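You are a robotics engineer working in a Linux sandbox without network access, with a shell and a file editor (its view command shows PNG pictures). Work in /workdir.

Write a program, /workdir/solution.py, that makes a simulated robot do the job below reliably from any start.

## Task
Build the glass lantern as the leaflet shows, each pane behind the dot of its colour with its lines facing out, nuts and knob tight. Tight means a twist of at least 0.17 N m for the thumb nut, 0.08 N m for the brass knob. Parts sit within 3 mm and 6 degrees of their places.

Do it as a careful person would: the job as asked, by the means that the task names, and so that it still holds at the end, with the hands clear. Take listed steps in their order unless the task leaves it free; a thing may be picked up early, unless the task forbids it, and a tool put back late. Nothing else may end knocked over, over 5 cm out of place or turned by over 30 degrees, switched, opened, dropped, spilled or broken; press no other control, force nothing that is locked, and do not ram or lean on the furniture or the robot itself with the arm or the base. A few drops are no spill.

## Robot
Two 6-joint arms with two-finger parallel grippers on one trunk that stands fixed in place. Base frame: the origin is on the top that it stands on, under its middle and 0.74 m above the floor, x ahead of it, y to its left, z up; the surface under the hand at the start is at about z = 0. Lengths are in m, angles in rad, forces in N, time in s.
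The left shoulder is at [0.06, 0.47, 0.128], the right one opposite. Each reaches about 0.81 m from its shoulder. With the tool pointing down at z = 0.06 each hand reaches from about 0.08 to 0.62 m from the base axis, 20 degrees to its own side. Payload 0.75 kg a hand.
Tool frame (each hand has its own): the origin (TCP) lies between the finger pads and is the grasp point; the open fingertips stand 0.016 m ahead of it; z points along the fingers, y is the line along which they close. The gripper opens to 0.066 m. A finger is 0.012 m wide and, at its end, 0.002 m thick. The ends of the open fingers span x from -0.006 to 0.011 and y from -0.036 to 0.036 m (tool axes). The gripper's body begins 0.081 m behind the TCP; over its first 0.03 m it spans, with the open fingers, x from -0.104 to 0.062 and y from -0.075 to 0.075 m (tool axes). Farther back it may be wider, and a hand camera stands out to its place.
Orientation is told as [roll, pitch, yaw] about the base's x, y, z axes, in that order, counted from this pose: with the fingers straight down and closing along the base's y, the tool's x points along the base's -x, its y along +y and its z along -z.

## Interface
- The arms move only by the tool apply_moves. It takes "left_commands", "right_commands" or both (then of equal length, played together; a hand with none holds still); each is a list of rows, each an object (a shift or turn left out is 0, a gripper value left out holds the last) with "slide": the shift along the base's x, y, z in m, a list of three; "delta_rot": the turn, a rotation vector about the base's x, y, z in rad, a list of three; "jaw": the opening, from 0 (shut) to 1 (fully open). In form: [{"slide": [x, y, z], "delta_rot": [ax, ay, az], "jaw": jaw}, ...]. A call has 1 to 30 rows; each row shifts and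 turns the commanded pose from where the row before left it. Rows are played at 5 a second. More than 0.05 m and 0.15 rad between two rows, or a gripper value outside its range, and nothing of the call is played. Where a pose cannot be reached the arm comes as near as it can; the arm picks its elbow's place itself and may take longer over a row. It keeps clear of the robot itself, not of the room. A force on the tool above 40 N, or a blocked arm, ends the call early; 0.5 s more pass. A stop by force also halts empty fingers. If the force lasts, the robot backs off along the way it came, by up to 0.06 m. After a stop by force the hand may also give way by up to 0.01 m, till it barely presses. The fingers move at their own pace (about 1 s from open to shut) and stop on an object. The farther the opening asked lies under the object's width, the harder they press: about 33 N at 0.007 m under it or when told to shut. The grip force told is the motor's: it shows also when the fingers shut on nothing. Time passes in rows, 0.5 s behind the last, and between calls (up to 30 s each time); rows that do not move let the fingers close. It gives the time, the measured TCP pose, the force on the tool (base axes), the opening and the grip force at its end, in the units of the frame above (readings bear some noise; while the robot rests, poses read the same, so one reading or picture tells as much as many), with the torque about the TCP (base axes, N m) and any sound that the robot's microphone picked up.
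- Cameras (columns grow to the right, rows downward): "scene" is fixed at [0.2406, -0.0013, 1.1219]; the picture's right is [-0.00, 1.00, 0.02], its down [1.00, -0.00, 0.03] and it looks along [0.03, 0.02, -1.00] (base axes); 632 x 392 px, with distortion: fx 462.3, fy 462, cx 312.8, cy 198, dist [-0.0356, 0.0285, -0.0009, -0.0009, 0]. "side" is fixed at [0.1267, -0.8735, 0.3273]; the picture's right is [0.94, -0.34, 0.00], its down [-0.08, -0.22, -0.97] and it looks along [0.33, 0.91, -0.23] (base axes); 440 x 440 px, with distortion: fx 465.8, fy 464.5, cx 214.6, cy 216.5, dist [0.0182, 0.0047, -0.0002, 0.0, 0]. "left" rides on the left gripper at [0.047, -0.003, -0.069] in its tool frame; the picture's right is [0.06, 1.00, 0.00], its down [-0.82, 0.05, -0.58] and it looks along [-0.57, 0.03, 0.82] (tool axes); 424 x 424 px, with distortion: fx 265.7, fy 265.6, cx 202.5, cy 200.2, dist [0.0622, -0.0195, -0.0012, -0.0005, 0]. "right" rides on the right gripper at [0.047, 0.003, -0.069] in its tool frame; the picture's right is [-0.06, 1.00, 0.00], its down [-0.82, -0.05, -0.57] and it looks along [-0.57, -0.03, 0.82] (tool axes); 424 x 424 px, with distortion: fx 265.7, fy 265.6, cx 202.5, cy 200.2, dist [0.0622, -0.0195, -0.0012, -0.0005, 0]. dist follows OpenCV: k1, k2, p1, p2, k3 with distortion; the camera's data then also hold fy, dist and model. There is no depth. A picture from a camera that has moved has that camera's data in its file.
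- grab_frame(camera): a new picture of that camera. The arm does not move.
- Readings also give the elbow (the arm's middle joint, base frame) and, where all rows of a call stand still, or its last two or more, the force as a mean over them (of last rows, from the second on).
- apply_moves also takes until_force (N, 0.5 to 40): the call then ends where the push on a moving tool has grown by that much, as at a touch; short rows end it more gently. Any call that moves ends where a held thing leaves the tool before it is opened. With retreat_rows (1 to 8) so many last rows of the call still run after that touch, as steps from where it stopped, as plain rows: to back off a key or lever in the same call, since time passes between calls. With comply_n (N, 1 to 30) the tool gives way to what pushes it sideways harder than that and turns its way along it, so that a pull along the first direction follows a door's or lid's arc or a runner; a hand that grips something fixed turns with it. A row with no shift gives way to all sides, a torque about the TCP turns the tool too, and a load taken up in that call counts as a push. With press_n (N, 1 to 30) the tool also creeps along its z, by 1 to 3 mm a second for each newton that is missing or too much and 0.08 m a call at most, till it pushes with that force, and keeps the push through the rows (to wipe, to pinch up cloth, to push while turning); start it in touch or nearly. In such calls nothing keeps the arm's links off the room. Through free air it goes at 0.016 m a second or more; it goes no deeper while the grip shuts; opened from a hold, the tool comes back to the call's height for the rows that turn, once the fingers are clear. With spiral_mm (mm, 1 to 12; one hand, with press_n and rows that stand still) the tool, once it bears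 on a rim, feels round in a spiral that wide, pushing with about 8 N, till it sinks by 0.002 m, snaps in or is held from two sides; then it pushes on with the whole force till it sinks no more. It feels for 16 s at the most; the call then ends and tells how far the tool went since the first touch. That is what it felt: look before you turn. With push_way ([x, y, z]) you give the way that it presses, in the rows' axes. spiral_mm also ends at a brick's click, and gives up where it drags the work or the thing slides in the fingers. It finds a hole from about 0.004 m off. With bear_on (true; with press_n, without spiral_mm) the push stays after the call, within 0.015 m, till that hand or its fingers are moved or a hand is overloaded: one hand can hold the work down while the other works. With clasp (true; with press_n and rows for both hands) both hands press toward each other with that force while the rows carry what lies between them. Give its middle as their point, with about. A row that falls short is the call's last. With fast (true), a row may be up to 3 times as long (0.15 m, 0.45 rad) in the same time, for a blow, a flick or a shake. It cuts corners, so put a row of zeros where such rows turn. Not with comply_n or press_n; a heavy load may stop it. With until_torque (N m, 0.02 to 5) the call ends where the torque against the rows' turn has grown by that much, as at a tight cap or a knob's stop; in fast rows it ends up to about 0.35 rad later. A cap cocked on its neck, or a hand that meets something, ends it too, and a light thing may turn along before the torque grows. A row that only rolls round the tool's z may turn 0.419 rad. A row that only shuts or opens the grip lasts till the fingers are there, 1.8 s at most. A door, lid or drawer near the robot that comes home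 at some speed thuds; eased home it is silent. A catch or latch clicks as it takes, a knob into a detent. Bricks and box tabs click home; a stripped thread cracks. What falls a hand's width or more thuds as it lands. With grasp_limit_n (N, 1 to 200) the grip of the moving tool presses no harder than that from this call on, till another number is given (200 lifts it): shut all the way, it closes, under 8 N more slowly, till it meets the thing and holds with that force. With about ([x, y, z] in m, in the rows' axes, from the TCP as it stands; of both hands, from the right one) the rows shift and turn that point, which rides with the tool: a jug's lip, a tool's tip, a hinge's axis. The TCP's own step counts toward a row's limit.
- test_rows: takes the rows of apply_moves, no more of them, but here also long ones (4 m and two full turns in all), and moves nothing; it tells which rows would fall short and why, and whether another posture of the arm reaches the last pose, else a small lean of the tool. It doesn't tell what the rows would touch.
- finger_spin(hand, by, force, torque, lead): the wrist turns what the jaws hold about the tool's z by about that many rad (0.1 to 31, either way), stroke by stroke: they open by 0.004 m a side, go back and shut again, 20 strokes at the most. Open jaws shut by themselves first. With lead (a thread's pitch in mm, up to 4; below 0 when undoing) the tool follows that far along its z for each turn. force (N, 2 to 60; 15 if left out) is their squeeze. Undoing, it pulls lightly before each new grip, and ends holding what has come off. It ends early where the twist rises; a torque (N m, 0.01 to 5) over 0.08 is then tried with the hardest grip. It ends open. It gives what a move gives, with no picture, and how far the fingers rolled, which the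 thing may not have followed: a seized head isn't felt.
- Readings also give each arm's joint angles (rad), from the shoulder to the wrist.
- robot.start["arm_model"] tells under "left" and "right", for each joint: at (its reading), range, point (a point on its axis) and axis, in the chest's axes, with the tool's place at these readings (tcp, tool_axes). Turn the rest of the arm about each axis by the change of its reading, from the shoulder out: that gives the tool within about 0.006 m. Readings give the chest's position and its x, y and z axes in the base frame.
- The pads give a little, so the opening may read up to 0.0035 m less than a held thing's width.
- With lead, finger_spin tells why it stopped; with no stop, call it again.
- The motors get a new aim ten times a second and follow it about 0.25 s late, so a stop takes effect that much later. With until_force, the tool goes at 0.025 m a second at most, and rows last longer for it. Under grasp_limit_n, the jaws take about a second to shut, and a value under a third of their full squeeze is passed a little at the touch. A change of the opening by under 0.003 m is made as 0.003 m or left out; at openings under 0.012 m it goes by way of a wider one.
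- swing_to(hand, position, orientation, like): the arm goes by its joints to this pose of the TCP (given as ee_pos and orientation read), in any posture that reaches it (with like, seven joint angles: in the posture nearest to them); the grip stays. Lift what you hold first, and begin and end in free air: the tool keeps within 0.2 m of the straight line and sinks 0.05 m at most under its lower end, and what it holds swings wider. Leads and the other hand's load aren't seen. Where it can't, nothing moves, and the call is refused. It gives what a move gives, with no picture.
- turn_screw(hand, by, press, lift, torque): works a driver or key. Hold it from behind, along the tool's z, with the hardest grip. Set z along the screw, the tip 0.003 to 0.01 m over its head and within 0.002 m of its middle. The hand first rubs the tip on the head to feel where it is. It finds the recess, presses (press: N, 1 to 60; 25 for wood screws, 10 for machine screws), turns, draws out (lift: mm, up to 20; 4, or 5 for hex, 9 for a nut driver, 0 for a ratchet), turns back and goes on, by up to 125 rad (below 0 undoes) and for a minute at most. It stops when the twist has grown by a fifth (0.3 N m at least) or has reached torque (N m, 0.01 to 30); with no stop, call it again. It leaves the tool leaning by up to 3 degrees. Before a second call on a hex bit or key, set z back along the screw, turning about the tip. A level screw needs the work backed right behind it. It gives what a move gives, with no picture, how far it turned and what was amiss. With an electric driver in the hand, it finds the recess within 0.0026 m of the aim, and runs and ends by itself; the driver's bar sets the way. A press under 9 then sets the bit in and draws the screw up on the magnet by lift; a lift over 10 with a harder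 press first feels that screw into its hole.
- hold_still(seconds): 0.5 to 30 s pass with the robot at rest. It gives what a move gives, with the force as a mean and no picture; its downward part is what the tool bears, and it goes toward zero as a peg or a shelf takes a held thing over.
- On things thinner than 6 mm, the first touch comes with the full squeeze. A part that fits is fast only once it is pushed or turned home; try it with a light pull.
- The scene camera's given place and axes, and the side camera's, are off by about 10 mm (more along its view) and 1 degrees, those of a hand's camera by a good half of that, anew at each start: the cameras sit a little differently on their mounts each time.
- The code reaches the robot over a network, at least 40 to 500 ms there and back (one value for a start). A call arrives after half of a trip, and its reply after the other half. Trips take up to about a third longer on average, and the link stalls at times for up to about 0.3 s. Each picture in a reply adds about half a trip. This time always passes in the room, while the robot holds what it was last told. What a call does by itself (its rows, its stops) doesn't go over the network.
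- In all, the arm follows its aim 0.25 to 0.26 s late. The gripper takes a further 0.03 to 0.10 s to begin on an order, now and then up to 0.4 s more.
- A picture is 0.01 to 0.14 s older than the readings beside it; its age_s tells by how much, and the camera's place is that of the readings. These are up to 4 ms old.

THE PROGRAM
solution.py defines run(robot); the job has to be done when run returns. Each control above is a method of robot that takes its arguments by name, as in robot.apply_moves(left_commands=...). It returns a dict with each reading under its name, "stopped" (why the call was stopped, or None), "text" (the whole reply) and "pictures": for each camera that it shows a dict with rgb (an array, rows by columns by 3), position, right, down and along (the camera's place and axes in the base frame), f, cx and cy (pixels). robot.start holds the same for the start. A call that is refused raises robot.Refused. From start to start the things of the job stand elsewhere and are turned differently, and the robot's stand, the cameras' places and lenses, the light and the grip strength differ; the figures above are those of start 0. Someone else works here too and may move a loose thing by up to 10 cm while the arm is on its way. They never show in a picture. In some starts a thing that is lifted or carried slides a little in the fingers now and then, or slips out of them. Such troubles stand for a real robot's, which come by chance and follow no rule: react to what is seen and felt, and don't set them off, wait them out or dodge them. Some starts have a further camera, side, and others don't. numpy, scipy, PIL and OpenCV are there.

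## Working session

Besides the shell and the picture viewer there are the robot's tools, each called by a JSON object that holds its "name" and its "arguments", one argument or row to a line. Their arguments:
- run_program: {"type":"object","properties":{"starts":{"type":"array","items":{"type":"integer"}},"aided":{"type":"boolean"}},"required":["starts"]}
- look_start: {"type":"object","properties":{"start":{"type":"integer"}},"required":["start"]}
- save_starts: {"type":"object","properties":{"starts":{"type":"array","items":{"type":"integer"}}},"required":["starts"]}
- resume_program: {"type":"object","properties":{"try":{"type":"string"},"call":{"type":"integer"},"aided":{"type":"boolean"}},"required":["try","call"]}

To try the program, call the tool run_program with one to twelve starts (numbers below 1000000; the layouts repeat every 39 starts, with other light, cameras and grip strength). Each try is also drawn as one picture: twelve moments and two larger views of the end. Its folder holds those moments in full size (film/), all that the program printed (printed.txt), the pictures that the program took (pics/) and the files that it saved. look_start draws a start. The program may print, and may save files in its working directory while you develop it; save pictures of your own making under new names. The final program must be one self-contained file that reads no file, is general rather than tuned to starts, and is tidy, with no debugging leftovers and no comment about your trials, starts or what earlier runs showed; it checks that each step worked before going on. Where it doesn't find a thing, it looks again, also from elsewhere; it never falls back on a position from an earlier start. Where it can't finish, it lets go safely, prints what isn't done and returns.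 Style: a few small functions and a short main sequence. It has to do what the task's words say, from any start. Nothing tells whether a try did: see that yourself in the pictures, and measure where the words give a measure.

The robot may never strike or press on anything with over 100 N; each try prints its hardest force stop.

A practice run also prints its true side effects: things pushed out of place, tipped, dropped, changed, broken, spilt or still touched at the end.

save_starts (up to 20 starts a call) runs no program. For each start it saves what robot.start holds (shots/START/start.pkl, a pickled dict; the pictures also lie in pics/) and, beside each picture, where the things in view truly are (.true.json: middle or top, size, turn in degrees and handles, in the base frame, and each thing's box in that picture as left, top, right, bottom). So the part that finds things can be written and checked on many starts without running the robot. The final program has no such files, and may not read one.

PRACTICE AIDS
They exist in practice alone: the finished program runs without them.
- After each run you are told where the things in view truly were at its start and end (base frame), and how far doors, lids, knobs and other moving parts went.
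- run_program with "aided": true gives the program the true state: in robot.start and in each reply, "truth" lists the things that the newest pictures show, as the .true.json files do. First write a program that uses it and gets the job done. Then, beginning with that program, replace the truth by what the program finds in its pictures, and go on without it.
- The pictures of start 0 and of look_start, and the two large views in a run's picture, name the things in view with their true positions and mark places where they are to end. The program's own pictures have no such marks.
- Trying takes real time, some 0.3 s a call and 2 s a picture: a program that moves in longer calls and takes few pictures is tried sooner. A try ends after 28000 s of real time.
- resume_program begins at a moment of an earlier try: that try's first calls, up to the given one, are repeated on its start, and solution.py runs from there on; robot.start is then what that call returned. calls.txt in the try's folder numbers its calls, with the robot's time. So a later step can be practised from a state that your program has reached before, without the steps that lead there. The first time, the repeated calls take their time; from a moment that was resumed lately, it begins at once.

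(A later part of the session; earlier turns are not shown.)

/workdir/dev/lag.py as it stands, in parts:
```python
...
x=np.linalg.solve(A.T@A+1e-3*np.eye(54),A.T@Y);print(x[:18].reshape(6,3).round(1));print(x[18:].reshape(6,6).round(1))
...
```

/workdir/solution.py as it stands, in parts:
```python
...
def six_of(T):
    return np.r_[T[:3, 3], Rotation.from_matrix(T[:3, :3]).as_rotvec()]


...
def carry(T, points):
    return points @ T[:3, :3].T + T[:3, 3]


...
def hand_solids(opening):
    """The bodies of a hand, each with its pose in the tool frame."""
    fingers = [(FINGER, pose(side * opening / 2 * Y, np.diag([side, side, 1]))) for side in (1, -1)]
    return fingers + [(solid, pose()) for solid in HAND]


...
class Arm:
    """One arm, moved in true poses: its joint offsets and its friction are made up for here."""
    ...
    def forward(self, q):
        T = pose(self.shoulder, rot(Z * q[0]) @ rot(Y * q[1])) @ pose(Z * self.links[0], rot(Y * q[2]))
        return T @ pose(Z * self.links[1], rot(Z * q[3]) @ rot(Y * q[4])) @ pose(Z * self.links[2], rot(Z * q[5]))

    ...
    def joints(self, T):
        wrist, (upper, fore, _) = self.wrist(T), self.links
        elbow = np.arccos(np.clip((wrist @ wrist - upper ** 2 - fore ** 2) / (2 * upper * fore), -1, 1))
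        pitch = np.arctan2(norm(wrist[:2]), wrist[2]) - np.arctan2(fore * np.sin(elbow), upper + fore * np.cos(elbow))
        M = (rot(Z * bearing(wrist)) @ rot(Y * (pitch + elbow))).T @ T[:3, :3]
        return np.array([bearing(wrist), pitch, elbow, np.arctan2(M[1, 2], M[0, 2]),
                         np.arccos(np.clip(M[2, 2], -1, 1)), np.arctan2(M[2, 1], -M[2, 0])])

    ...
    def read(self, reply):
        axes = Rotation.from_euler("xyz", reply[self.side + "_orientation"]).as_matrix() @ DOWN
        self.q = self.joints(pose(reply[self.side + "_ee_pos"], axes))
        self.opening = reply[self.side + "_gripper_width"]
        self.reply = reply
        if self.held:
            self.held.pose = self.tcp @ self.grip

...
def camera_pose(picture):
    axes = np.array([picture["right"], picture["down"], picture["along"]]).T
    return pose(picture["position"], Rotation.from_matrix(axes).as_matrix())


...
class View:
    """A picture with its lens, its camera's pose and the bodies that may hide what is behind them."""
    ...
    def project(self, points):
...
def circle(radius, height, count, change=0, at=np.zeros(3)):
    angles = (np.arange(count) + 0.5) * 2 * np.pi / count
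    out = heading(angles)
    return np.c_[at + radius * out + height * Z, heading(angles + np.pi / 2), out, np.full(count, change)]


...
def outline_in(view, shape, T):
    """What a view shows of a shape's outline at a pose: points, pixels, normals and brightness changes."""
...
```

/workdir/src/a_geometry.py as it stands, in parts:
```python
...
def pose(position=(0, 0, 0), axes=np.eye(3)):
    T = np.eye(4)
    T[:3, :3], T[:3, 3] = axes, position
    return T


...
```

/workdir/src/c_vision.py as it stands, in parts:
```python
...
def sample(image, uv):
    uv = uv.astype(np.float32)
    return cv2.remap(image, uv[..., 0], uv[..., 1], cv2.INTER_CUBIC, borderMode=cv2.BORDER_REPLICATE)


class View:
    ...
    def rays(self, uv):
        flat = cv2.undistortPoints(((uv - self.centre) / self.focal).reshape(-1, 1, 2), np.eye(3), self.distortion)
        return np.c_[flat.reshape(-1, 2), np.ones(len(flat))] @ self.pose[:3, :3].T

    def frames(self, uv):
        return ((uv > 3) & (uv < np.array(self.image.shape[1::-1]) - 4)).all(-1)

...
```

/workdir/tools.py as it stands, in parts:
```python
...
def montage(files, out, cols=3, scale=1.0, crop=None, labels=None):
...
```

```bash
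cd /workdir && cat > dev/q1.py <<'E'
import pickle,numpy as np,solution as s
from solution import *
G=pickle.load(open('runs/009_start6/log.pkl','rb'))
class R: start=G['start']
a=s.Arm(R,'left')
for n,name,kw,r in G['replies'][:46]:
    if name=='apply_moves' and 'left_commands' in kw:
        a.read(r);rows=kw['left_commands']
        if n>24:print(n,'t',r['time'],len(rows),'sum',sum(np.array(x['slide']) for x in rows)*1e3,'z',np.array([x['slide'][2]*1e3 for x in rows[-6:]]).round(1),'pos',np.array(r['left_ee_pos'])*1e3,a.q*1e3)
    elif 'left' in r['pictures']:
        p=r['pictures']['left'];print(n,'   pic',six_of(inv(a.forward(a.q))@camera_pose(p))*1e3,p.get('age_s'))
E
python3 -m dev.q1; cat dev/lag.py | head -40
```

```text
5    pic [  48.8171   -3.4151  -67.1208 -491.9735 -461.735  1458.5839] 0.023
7    pic [  49.1557   -3.2678  -68.1645 -491.2818 -460.9981 1458.7556] 0.05
9    pic [  48.4059   -1.0223  -67.6462 -488.9313 -461.8384 1457.3407] 0.037
11    pic [  46.6389   -4.4565  -67.3659 -492.4529 -461.112  1458.4342] 0.034
13    pic [  48.4732   -3.4664  -66.7419 -490.5371 -462.5983 1458.3726] 0.05
15    pic [  45.7138   -1.4964  -67.9817 -489.3142 -460.77   1458.0818] 0.047
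17    pic [  49.1311   -2.7978  -67.4876 -490.7179 -460.572  1457.6863] 0.052
19    pic [  48.3823   -3.7656  -66.8519 -492.044  -463.0697 1459.1747] 0.053
21    pic [  48.5037   -3.2833  -66.6089 -491.0286 -461.5294 1457.8573] 0.049
23    pic [  48.7189   -2.4176  -67.038  -491.3735 -462.0762 1456.5914] 0.05
25    pic [  48.3162   -3.6103  -66.7778 -489.9543 -461.5717 1459.1753] 0.051
26 t 56.9 6 sum [ 37.8634 -24.4587 -20.7852] z [-6.4 -6.2 -0.2 -6.  -2.   0. ] pos [305.9 111.9 209.9] [-994.0174  459.3373 1088.2894   54.4593 1599.7211   60.6443]
27 t 58.3 4 sum [ -3.2676  -6.3398 -27.7483] z [-23.6  -3.2  -0.9   0. ] pos [303.  107.1 187.3] [-1001.8481   509.4824  1090.652     46.2998  1603.0981    53.5972]
28 t 59.8 4 sum [ 7.9004  4.3585 34.3294] z [29.6  3.5  1.2  0. ] pos [308.4 109.3 200.8] [-993.8904  485.8607 1080.0968   57.581  1600.2267   60.8808]
29 t 61.2 4 sum [-9.5177  2.0025 -7.3243] z [-6.6 -0.5 -0.2  0. ] pos [303.6 109.9 199.3] [-996.15    480.0702 1093.3189   43.9726 1600.6877   59.1855]
30 t 62.2 2 sum [  9.9724  -2.5886 -11.8082] z [-11.8   0. ] pos [306.6 110.9 198.5] [-994.8162  487.6102 1085.4315   56.4265 1607.2246   61.2831]
31 t 63.5 1 sum [0. 0. 0.] z [0.] pos [307.5 111.3 198.7] [-992.5678  486.7143 1086.034    56.3871 1605.3977   63.4335]
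32    pic [  48.3934   -3.3236  -66.895  -490.6594 -461.0825 1457.4105] 0.051
33 t 64.7 1 sum [0. 0. 0.] z [0.] pos [307.5 111.6 199. ] [-992.272   488.8101 1082.0484   56.576  1611.3669   62.0628]
34    pic [  48.5624   -3.4121  -67.0104 -492.5629 -462.4853 1459.011 ] 0.05
35 t 66.0 1 sum [0. 0. 0.] z [0.] pos [307.8 111.2 199.1] [-992.0915  487.712  1083.2268   56.335  1607.2901   62.0133]
36    pic [  48.4274   -3.4445  -67.1006 -491.0297 -460.7966 1459.4041] 0.025
37 t 67.0 1 sum [0. 0. 0.] z [0.] pos [308.8 111.  199.2] [-991.31    488.7499 1081.3805   58.2716 1605.8764   63.7963]
38    pic [  48.4693   -3.7203  -66.8196 -490.5099 -462.3549 1457.1611] 0.024
39 t 68.2 1 sum [0. 0. 0.] z [0.] pos [309.  111.  199.2] [-990.9329  489.1558 1080.7803   58.2849 1606.0484   64.1843]
40    pic [  48.5225   -3.8016  -66.9224 -491.3721 -461.8281 1457.3925] 0.032
41 t 70.2 1 sum [0. 0. 0.] z [0.] pos [309.3 110.9 199.3] [-991.3448  489.2881 1080.3022   60.1717 1605.3539   62.805 ]
42    pic [  48.5093   -3.7117  -66.8787 -489.8613 -462.1938 1458.307 ] 0.046
43 t 74.7 18 sum [-69.525  448.2575  79.9527] z [5.5 0.6 1.8 0.9 0.3 0. ] pos [237.4 557.7 280.9] [ 416.4244 -295.5322 1666.6833   42.8349 1806.3937  475.2112]
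from dev.vis0 import *
from tools import plot
import sys
src=open('dev/cal3.py').read();exec(src[src.index('def grav'):src.index('for st in')])
A=[];Y=[];meta=[]
for i,st in enumerate((0,5,6)):
    G=pickle.load(open(f'runs/007_start{st}/log.pkl','rb'))
    for hi,h in enumerate(('left','right')):
        k=Kin(G['start']['arm_model'][h]);print(G['start'][h+'_ee_pos'],G['start'][h+'_orientation'])
        mv=[e for e in G['log'] if e['kind']=='move' and e['h']==h]
        for a,b in zip(mv,mv[1:]):
            P0,P1=a['cmd'],b['cmd'];d=vr(P1[:3,:3]@P0[:3,:3].T)
            Pm=pose(P1[:3,3]-.3*(P1[:3,3]-P0[:3,3]),rv(-.3*d)@P1[:3,:3]);dq=b['qc']-k.ik(Pm,b['qc'])
            T,J=k.fk(b['qc'],True);Ji=np.linalg.inv(J)@np.block([[np.eye(3),np.zeros((3,3))],[np.zeros((3,3)),T[:3,:3]]])
            g=grav(k,b['q'])
            for j in range(6):
                if abs(dq[j])<.025:continue
                s=np.sign(dq[j]);r=np.zeros(18+36);r[3*j:3*j+3]=g[j],s,s*abs(g[j])*(j==1);r[18+6*(2*i+hi):][:6]=-Ji[j]
                A.append(r);Y.append((b['qc']-b['q'])[j]);meta.append((j,s,g[j] if j else g[1]))
A=np.array(A);Y=np.array(Y)*1e3;meta=np.array(meta)
x=np.linalg.solve(A.T@A+1e-3*np.eye(54),A.T@Y);print(x[:18].reshape(6,3).round(1));print(x[18:].reshape(6,6).round(1))
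S=[]
for j in range(6):
    k=meta[:,0]==j;print(j,(Y-A@x)[k].std());y=(Y-A[:,18:]@x[18:])
    S.append((f'joint {j}',[(meta[k&(meta[:,1]==s),2],y[k&(meta[:,1]==s)],0) for s in(1,-1)]))
plot(S,'tmp/p.png',500,330,3)
```

```bash
cd /workdir && cat > dev/q1.py <<'E'
import pickle,numpy as np,solution as s
from solution import *
for st in (6,16):
  G=pickle.load(open(f'runs/009_start{st}/log.pkl','rb'))
  class R: start=G['start']
  a=s.Arm(R,'left')
  for n,name,kw,r in G['replies'][29:42]:
    if name=='apply_moves' and 'left_commands' in kw:
        a.read(r);print(n,'t',r['time'],'pos',np.array(r['left_ee_pos'])*1e3,r['left_orientation'],r['left_joint angles'], r['right_ee_pos'],r['right_orientation'])
    elif 'left' in r['pictures']:
        p=r['pictures']['left'];T=camera_pose(p)@inv(a.bracket);print(n,'   pic   ',(T[:3,3]*1e3).round(2),(a.joints(T)*1e3).round(1))
print(p['position'],p['along'],r.keys())
E
python3 -m dev.q1
```

```text
30 t 62.2 pos [306.6 110.9 198.5] [0.054, 0.042, -1.054] [0.995, 0.29, 0.0, 1.283, -0.058, 1.607, -0.063] [0.2525, -0.5496, 0.2793] [-0.007, -0.004, 0.0]
31 t 63.5 pos [307.5 111.3 198.7] [0.054, 0.04, -1.054] [0.993, 0.291, 0.0, 1.281, -0.058, 1.607, -0.065] [0.2525, -0.5496, 0.2793] [-0.007, -0.004, 0.0]
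32    pic    [306.62 110.96 198.71] [-995.2  486.5 1086.4   57.5 1606.1   59.8]
33 t 64.7 pos [307.5 111.6 199. ] [0.054, 0.044, -1.052] [0.991, 0.291, 0.0, 1.279, -0.058, 1.611, -0.065] [0.2525, -0.5496, 0.2793] [-0.007, -0.004, 0.0]
34    pic    [306.5  111.22 199.22] [-995.5  487.  1084.1   58.5 1610.1   59.6]
35 t 66.0 pos [307.8 111.2 199.1] [0.054, 0.04, -1.052] [0.991, 0.291, 0.0, 1.278, -0.058, 1.609, -0.065] [0.2525, -0.5496, 0.2793] [-0.007, -0.004, 0.0]
36    pic    [306.77 110.82 199.3 ] [-995.5  487.4 1083.1   58.4 1608.7   59.5]
37 t 67.0 pos [308.8 111.  199.2] [0.056, 0.038, -1.053] [0.991, 0.291, 0.0, 1.278, -0.058, 1.606, -0.065] [0.2525, -0.5497, 0.2793] [-0.007, -0.002, 0.0]
38    pic    [307.51 110.46 199.14] [-994.6  487.8 1083.    58.5 1605.4   59.7]
39 t 68.2 pos [309.  111.  199.2] [0.056, 0.038, -1.053] [0.991, 0.293, 0.0, 1.278, -0.059, 1.606, -0.065] [0.2525, -0.5497, 0.2793] [-0.007, -0.002, 0.0]
40    pic    [307.66 110.48 199.26] [-994.6  487.9 1082.5   59.4 1605.6   59.6]
41 t 70.2 pos [309.3 110.9 199.3] [0.058, 0.037, -1.052] [0.991, 0.293, 0.0, 1.276, -0.059, 1.607, -0.065] [0.2525, -0.5497, 0.2792] [-0.007, -0.002, 0.0]
42    pic    [307.93 110.4  199.27] [-994.7  488.5 1081.6   60.4 1605.6   59.7]
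30 t 62.8 pos [293.2 101.7 203.1] [-0.015, 0.026, -0.946] [0.998, 0.283, 0.0, 1.276, 0.017, 1.607, 0.052] [0.2511, -0.5509, 0.2793] [-0.004, 0.002, -0.003]
31 t 64.0 pos [293.2 101.5 203.2] [-0.015, 0.026, -0.946] [0.998, 0.284, 0.0, 1.276, 0.017, 1.607, 0.052] [0.2511, -0.5509, 0.2793] [-0.004, 0.002, -0.003]
32    pic    [292.47 100.47 203.19] [-1001.4   480.5  1078.7   -17.5  1606.5   -55.4]
33 t 65.3 pos [292.9 101.7 203.3] [-0.016, 0.028, -0.946] [0.998, 0.284, 0.0, 1.274, 0.017, 1.611, 0.052] [0.2512, -0.5509, 0.2793] [-0.004, 0.002, -0.003]
34    pic    [292.29 100.7  203.29] [-1001.5   481.1  1077.5   -17.5  1609.3   -55.4]
35 t 66.6 pos [292.9 101.6 203.3] [-0.016, 0.028, -0.948] [0.998, 0.284, 0.0, 1.274, 0.017, 1.611, 0.052] [0.2512, -0.5509, 0.2792] [-0.004, 0.002, -0.003]
36    pic    [292.29 100.59 203.3 ] [-1001.6   481.3  1077.2   -17.6  1609.3   -55.4]
37 t 67.7 pos [292.9 101.4 203.3] [-0.016, 0.028, -0.948] [0.998, 0.284, 0.0, 1.274, 0.017, 1.611, 0.052] [0.2512, -0.5509, 0.2792] [-0.004, 0.002, -0.003]
38    pic    [292.29 100.47 203.21] [-1001.7   481.5  1077.1   -17.6  1608.9   -55.4]
39 t 69.0 pos [293.  101.2 203.1] [-0.016, 0.026, -0.948] [0.998, 0.284, 0.0, 1.274, 0.017, 1.609, 0.052] [0.2512, -0.551, 0.2792] [-0.004, 0.003, -0.003]
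40    pic    [292.3  100.22 203.04] [-1002.    481.8  1077.3   -17.7  1607.8   -55.5]
41 t 70.9 pos [293.  101.2 202.9] [-0.016, 0.026, -0.948] [1.0, 0.286, 0.0, 1.274, 0.017, 1.609, 0.052] [0.2512, -0.551, 0.2792] [-0.004, 0.003, -0.003]
42    pic    [292.29 100.13 202.93] [-1002.1   482.2  1077.1   -17.8  1607.7   -55.6]
[0.2643 0.137  0.2716] [ 0.339  -0.4353 -0.834 ] dict_keys(['stopped', 'text', 'taken', 'truth', 'pictures'])
```

```bash
cd /workdir
cat > dev/lab.py <<'E'
import pickle, glob, numpy as np, cv2, sys
import solution as s
from solution import *
from tools import *
np.set_printoptions(precision=4, suppress=True, linewidth=170)
MM = np.array([1e3, 1e3, 1e3, 57.3, 57.3, 57.3])
class Run:
    def __init__(r, d):
        G = pickle.load(open(glob.glob(f'runs/{d}*/log.pkl')[0] if not d.endswith('.pkl') else d, 'rb')) if 'start' not in d else pickle.load(open(f'runs/{d}/log.pkl','rb'))
        r.log = G['log']; r.start = G['start']; r.replies = {n: (name, kw, q) for n, name, kw, q in G['replies']}
    def picture(r, call):
        p = dict(list(r.replies[call][2]['pictures'].values())[0]); p['rgb'] = cv2.imdecode(p['rgb'], 1); return p
    def notes(r, kind, **kw): return [e for e in r.log if e['kind'] == kind and all(e.get(k) == v for k, v in kw.items())]
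def canvas(v, sc=2, gamma=.7):
    return cv2.resize((255 * (v.image[..., ::-1].clip(0,255) / 255.) ** gamma).astype(np.uint8), None, fx=sc, fy=sc, interpolation=cv2.INTER_CUBIC)
def dots(im, uv, sc=2, col=(0, 255, 0), r=.9):
    for p in uv:
        if np.all(np.abs(p) < 2000): cv2.circle(im, tuple(int(x) for x in ((p + .5) * sc - .5) * 16), int(16*r), col, -1, cv2.LINE_AA, 4)
    return im
def overlay(v, shape, T, sc=2, im=None, col=(0,255,0)):
    return dots(canvas(v, sc) if im is None else im, outline_in(v, shape, T)[1], sc, col)
def zoom(v, centre, half, size=400, gamma=.7, marks=()):
    c = v.project(np.array(centre)); k = size / (2 * half)
    A = np.array([[k, 0, size / 2 - k * c[0]], [0, k, size / 2 - k * c[1]]])
    im = cv2.warpAffine((255 * (v.image[..., ::-1].clip(0,255) / 255.) ** gamma).astype(np.uint8), A, (size, size), flags=cv2.INTER_CUBIC)
    for uv, col in zip(marks, [(0,255,0),(255,0,255),(255,255,0)]):
        for p in uv @ A[:, :2].T + A[:, 2]:
            if np.all(np.abs(p) < 2000): cv2.circle(im, tuple(int(x) for x in p * 16), 18, col, -1, cv2.LINE_AA, 4)
    return im
E
cat > dev/q2.py <<'E'
from dev.lab import *
ims=[]
for st in (0,25):
  r=Run(f'009_start{st}')
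  for e in r.notes('view',tag='jaw')[::2]+r.notes('view',tag='jaw')[-1:]:
    v=View(r.picture(e['call']));v.pose=e['pose'];im=canvas(v,2,.5)
    for so,T in hand_solids(e['opening'])[:2]:
        P=carry(e['tcp']@T,so.points);P=P[carry(inv(v.pose),P)[:,2]>.01];dots(im,v.project(P),2,r=2)
    ims.append(im[200:700,100:700])
montage([ims[i] for i in (0,1,3,4,6,7)],'tmp/m1.png',3)
ims=[]
for st in (6,16,25):
  r=Run(f'009_start{st}')
  ims+=[r.picture(e['call'])['rgb'][...,::-1] for e in r.notes('view',tag='survey')][2:]
montage(ims,'tmp/m2.png',6,.75)
E
python3 -m dev.q2
```

```text
(no output)
```

View /workdir/tmp/m1.png

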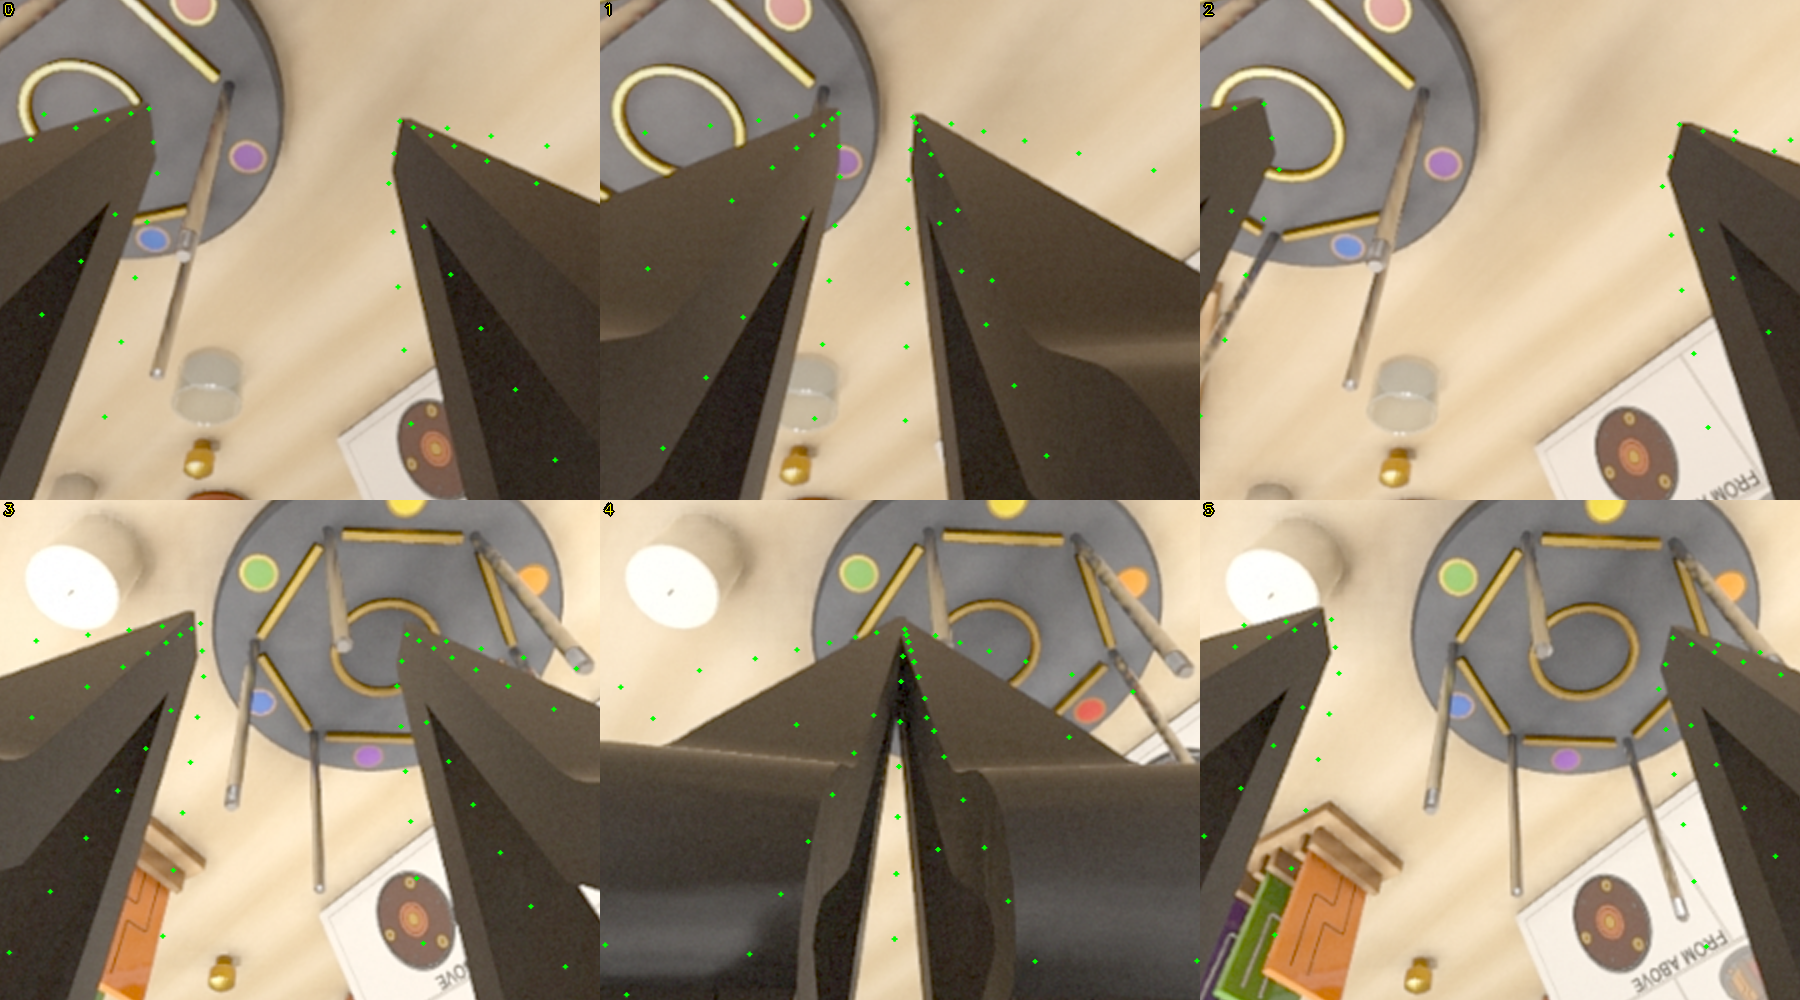

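View /workdir/tmp/m2.png

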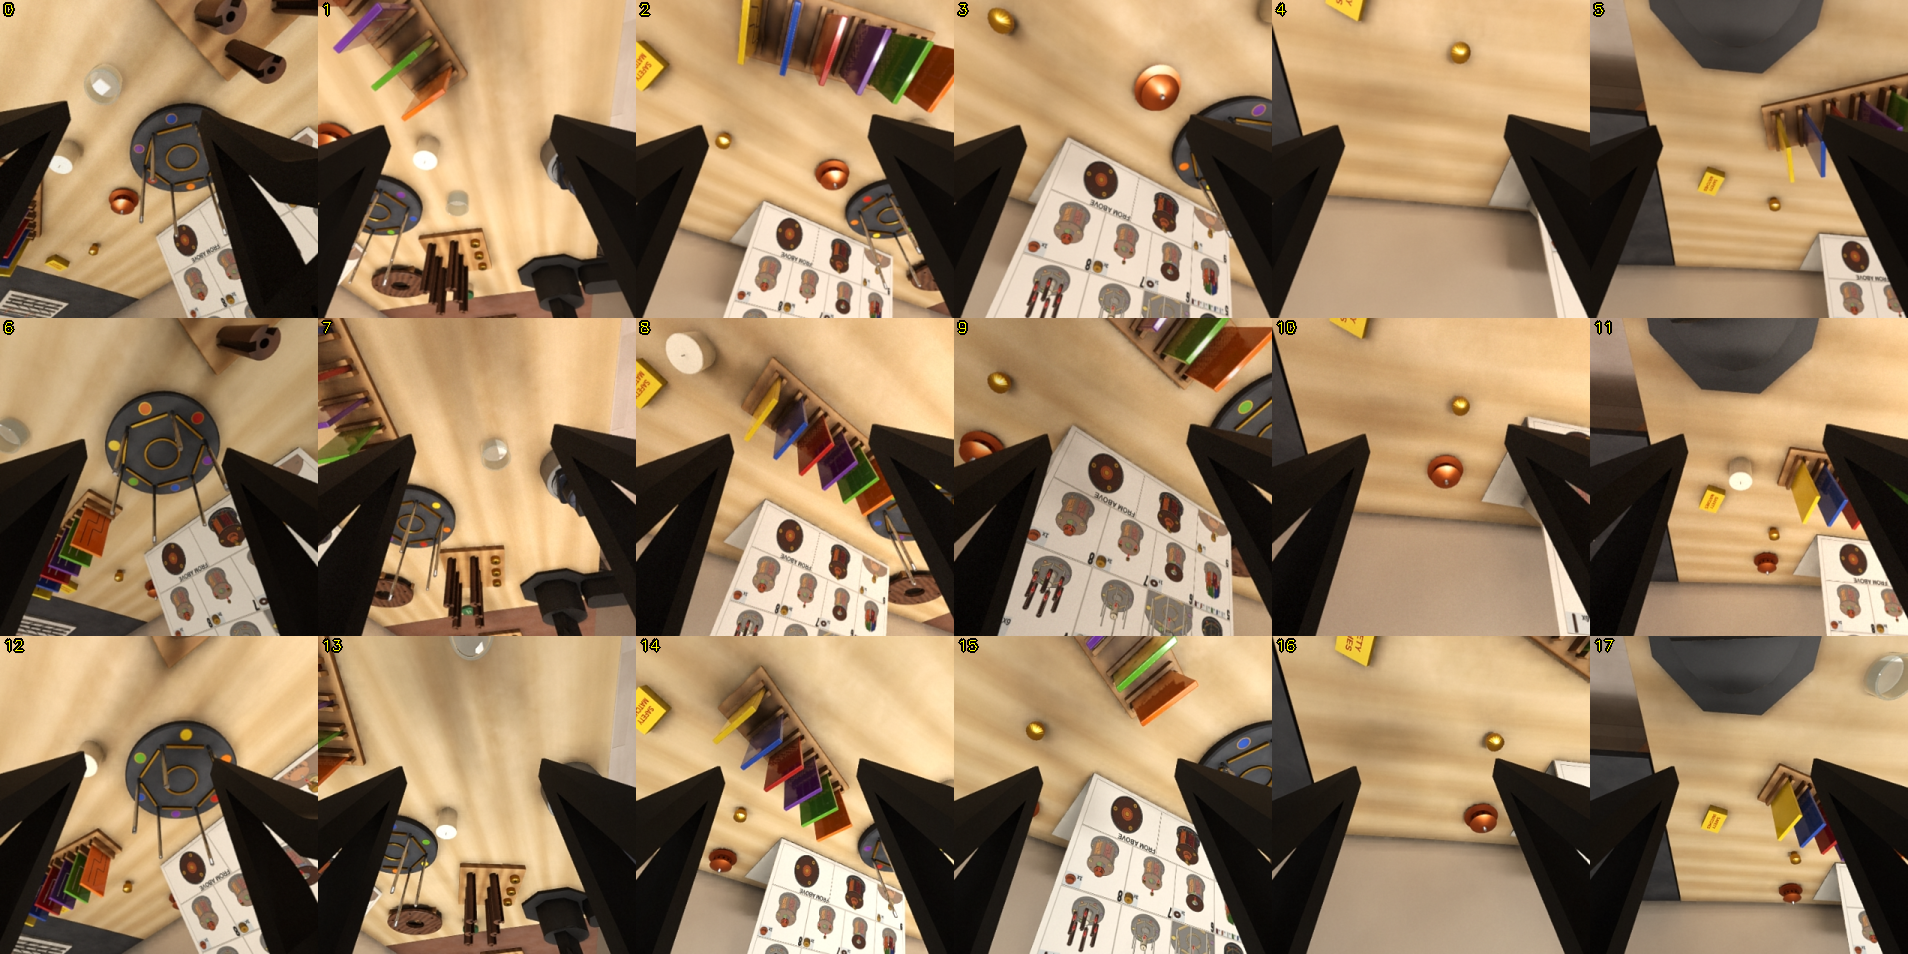

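```bash
cd /workdir && cat > dev/q3.py <<'E'
from dev.lab import *
ims=[]
def top(v,z,px=.003):
    x,y=np.meshgrid(np.arange(-.03,.70,px),np.arange(-.6,.56,px),indexing='ij')
    return sample(v.image,v.project(np.stack([x,y,0*x+z],-1)))
def feat(im):
    L=np.log(im.clip(0)+12);return np.stack([L[...,0]-L[...,1],L[...,1]-L[...,2],L[...,1]],-1)
for n in (2,3,8,13,18,25,26,33):
    S=pickle.load(open(f'shots/{n}/start.pkl','rb'));v=View(S['pictures']['scene'])
    im=top(v,.02);F=feat(im);t=np.median(F.reshape(-1,3),0);F=F-t
    print(n,t,np.median(im.reshape(-1,3),0))
    ims.append(im[...,::-1].clip(0,255).astype(np.uint8))
    ims.append(np.stack([128-F[...,1]*400,128+F[...,2]*100,128+F[...,0]*400],-1).clip(0,255).astype(np.uint8))
montage(ims,'tmp/m1.png',4,1.2)
E
python3 -m dev.q3
```

```text
2 [0.1714 0.2552 5.2701] [222.5011 182.43   132.135 ]
3 [0.1473 0.2615 5.2516] [212.7286 178.8779 128.8757]
8 [0.1429 0.2071 5.1212] [184.7556 155.5437 116.1554]
13 [0.1317 0.2593 5.2058] [200.9533 170.3333 122.1136]
18 [0.1359 0.2603 5.176 ] [193.13   164.972  120.0584]
25 [0.1356 0.2484 5.174 ] [192.8626 164.6116 121.1704]
26 [0.168  0.2652 5.1409] [195.1919 158.8709 112.0709]
33 [0.1531 0.2403 5.191 ] [200.2441 167.6405 123.9086]
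```

View /workdir/tmp/m1.png

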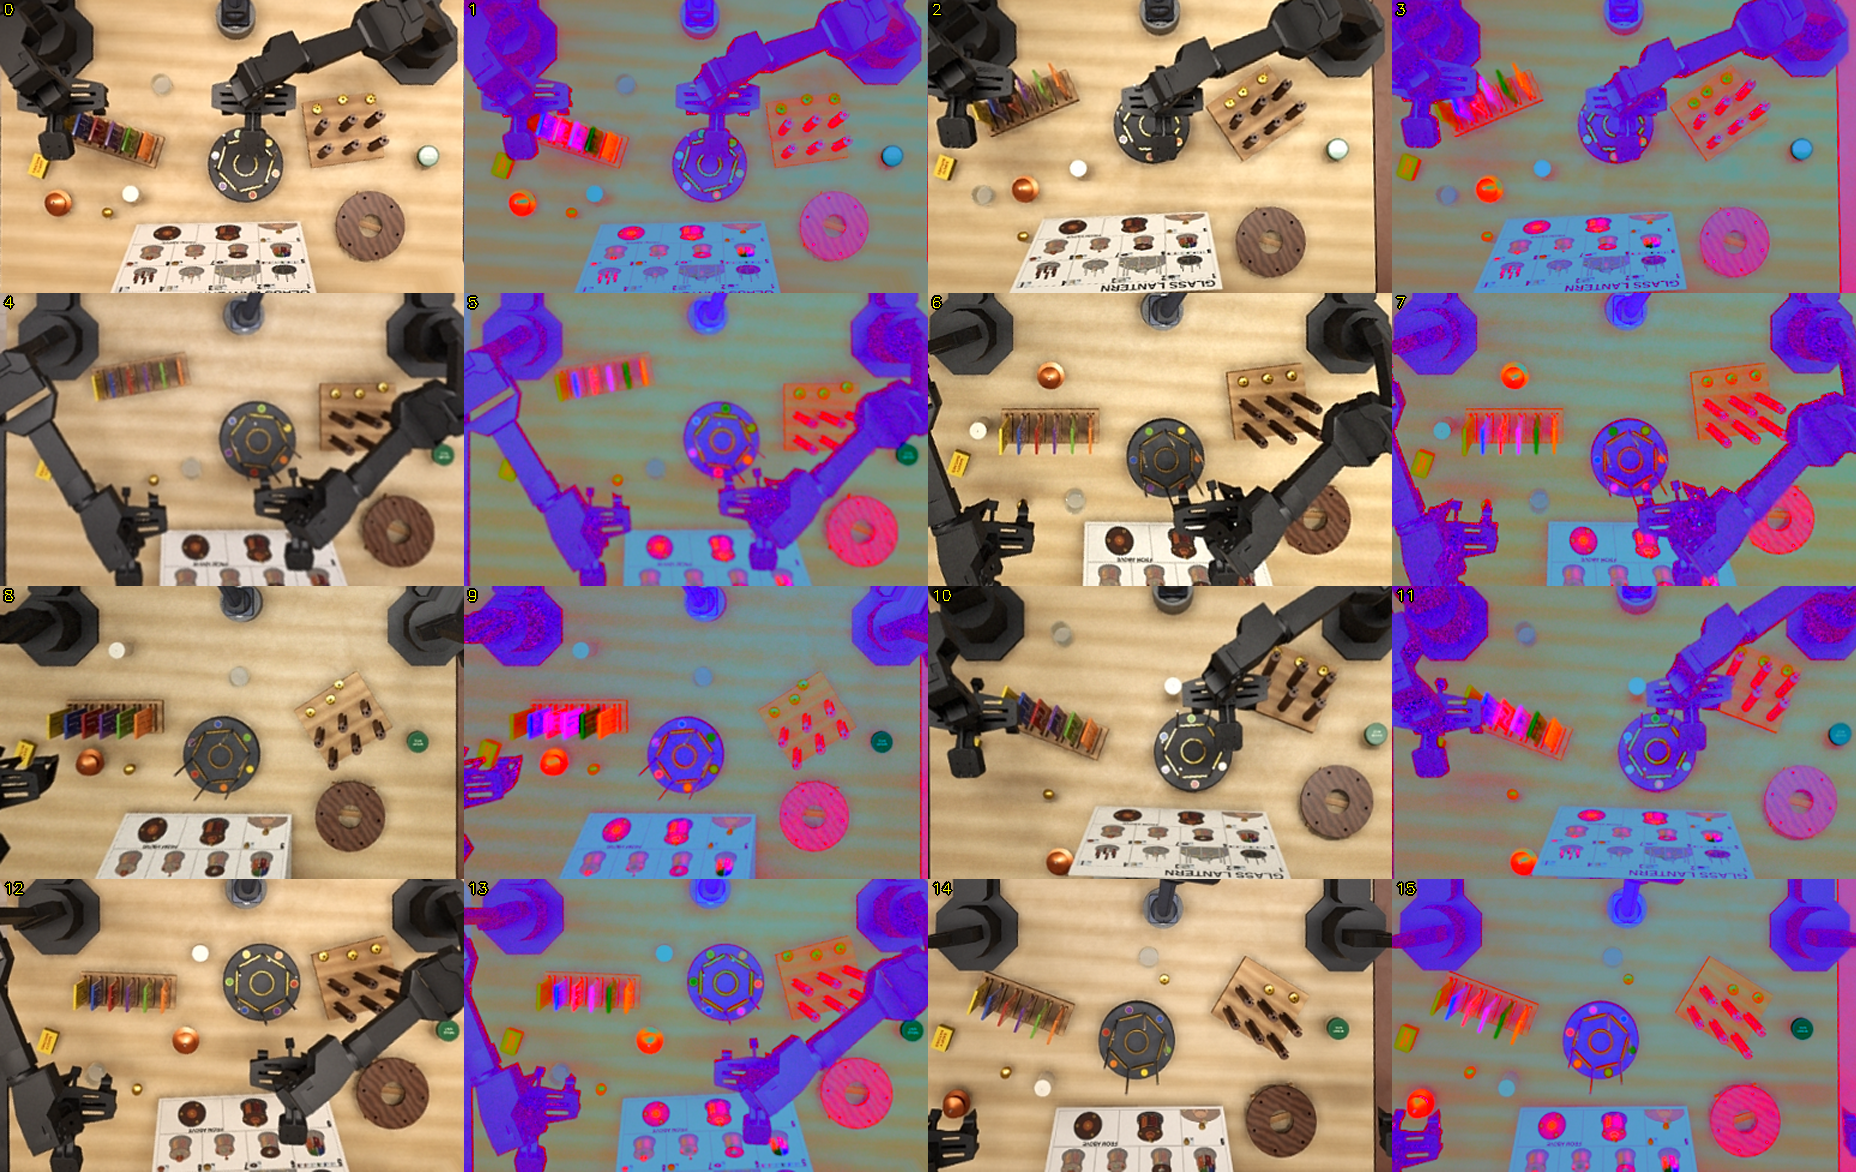

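```bash
cd /workdir && cat > dev/q4.py <<'E'
from dev.lab import *
import json,collections
def feat(im):
    L=np.log(im.clip(0)+12);return np.stack([L[...,0]-L[...,1],L[...,1]-L[...,2],L[...,1]],-1)
def table(v):
    x,y=np.meshgrid(np.arange(.05,.6,.01),np.arange(-.5,.5,.01));P=np.stack([x,y,0*x],-1).reshape(-1,3);uv=v.project(P);uv=uv[v.frames(uv)]
    F=feat(sample(v.image,uv[None])[0]);F=F[(F[:,2]>4.5)&(F[:,1]>.1)];return np.median(F,0)
D=collections.defaultdict(list)
for n in range(39):
    S=pickle.load(open(f'shots/{n}/start.pkl','rb'));v=View(S['pictures']['scene']);F=feat(cv2.GaussianBlur(v.image,(0,0),.8))-table(v)
    for t in json.load(open(f'shots/{n}/pics/000_scene.true.json'))['things']:
        l,u,r,b=t['box'];x,y=(l+r)/2,(u+b)/2
        if 'ring' in t['name']:x-=(r-l)*.3
        f=F[int(round(min(y,391))),int(round(x))]
        if abs(f[1]+.25)<.1 and f[2]<-.7 and 'base' not in t['name']:continue
        D[t['name']].append(f)
    # blobs
    for name,m in (('brass',(F[...,1]>.25)&(F[...,0]<.2)),('copper',(F[...,0]>.25)&(F[...,1]>.05)&(F[...,2]>-.9))):
        k,lab,st,c=cv2.connectedComponentsWithStats(m.astype(np.uint8))
        for i in range(1,k):
            d=v.rays(c[i][None])[0];e=v.pose[:3,3];p=e-d*(e[2]-.02)/d[2];sz=np.sqrt(st[i,4])*e[2]/v.focal[0]
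            if name=='brass' and .012<sz<.026 and p[1]>.0 and p[0]<.42:D['nut'].append(F[lab==i].mean(0))
            if name=='brass' and .012<sz<.026 and p[1]<-.1 and .4<p[0]<.6:D['knob'].append(F[lab==i].mean(0))
            if name=='copper' and .045<sz<.065 and p[1]<.1 and p[0]>.38:D['cap'].append(F[lab==i].mean(0))
for k,d in D.items():print('%-20s'%k,len(d),*[np.percentile(np.array(d)[:,j],[10,50,90]).round(2) for j in range(3)])
for st in (0,6,16,25):
  r=Run(f'009_start{st}')
  for sd in('left','right'):
    T=[]
    for e in r.notes('view',side=sd):
        if e['tag']=='jaw':continue
        v=View(r.picture(e['call']));v.pose=e['pose'];T.append(table(v))
    print(st,sd,np.mean(T,0).round(3),np.std(T,0).round(3))
E
python3 -m dev.q4
```

```text
Traceback (most recent call last):
  File "/workdir/dev/q4.py", line 12, in <module>
    l,u,r,b=t['box'];x,y=(l+r)/2,(u+b)/2
            ~^^^^^^^
KeyError: 'box'
```

```bash
cd /workdir && sed -i "s/        l,u,r,b=t\['box'\]/        if 'box' not in t:continue\n        l,u,r,b=t['box']/" dev/q4.py && python3 -m dev.q4
```

```text
slate lantern base   39 [-0.15 -0.13 -0.1 ] [-0.3  -0.27 -0.24] [-1.02 -0.75 -0.56]
grooved post         220 [0.06 0.24 0.3 ] [-0.13  0.09  0.16] [-1.66 -1.37 -0.66]
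orange pane          39 [0.36 0.43 0.52] [0.36 0.44 0.55] [-0.76 -0.57 -0.36]
yellow pane          37 [0.11 0.16 0.19] [0.46 0.91 1.13] [-1.09 -0.92 -0.71]
green pane           39 [-0.28 -0.09  0.  ] [0.39 0.56 0.73] [-0.98 -0.77 -0.36]
blue pane            34 [-0.05  0.03  0.19] [-0.66 -0.51 -0.38] [-1.65 -1.34 -1.06]
glass candle cup     37 [-0.09 -0.08 -0.06] [-0.15 -0.13 -0.11] [-0.11 -0.01  0.08]
votive candle        38 [-0.18 -0.12 -0.06] [-0.24 -0.17 -0.09] [-0.    0.27  0.34]
top ring             39 [0.1  0.2  0.25] [-0.11 -0.03 -0.  ] [-0.95 -0.78 -0.57]
nut                  123 [-0.    0.08  0.16] [0.32 0.42 0.49] [-0.46 -0.3  -0.14]
knob                 29 [0.08 0.1  0.12] [0.39 0.46 0.51] [-0.42 -0.36 -0.28]
red pane             31 [0.44 0.53 0.77] [-0.14  0.03  0.14] [-1.88 -1.3  -0.87]
purple pane          19 [0.08 0.21 0.28] [-0.65 -0.46 -0.38] [-1.65 -1.34 -0.77]
0 left [0.199 0.325 5.144] [0.003 0.004 0.062]
0 right [0.181 0.311 5.301] [0.004 0.007 0.037]
6 left [0.174 0.307 5.226] [0.001 0.004 0.026]
6 right [0.185 0.297 5.256] [0.004 0.009 0.041]
16 left [0.171 0.309 5.132] [0.002 0.004 0.053]
16 right [0.191 0.314 5.259] [0.006 0.007 0.061]
25 left [0.174 0.306 5.256] [0.001 0.007 0.044]
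25 right [0.153 0.283 5.339] [0.006 0.01  0.051]
```

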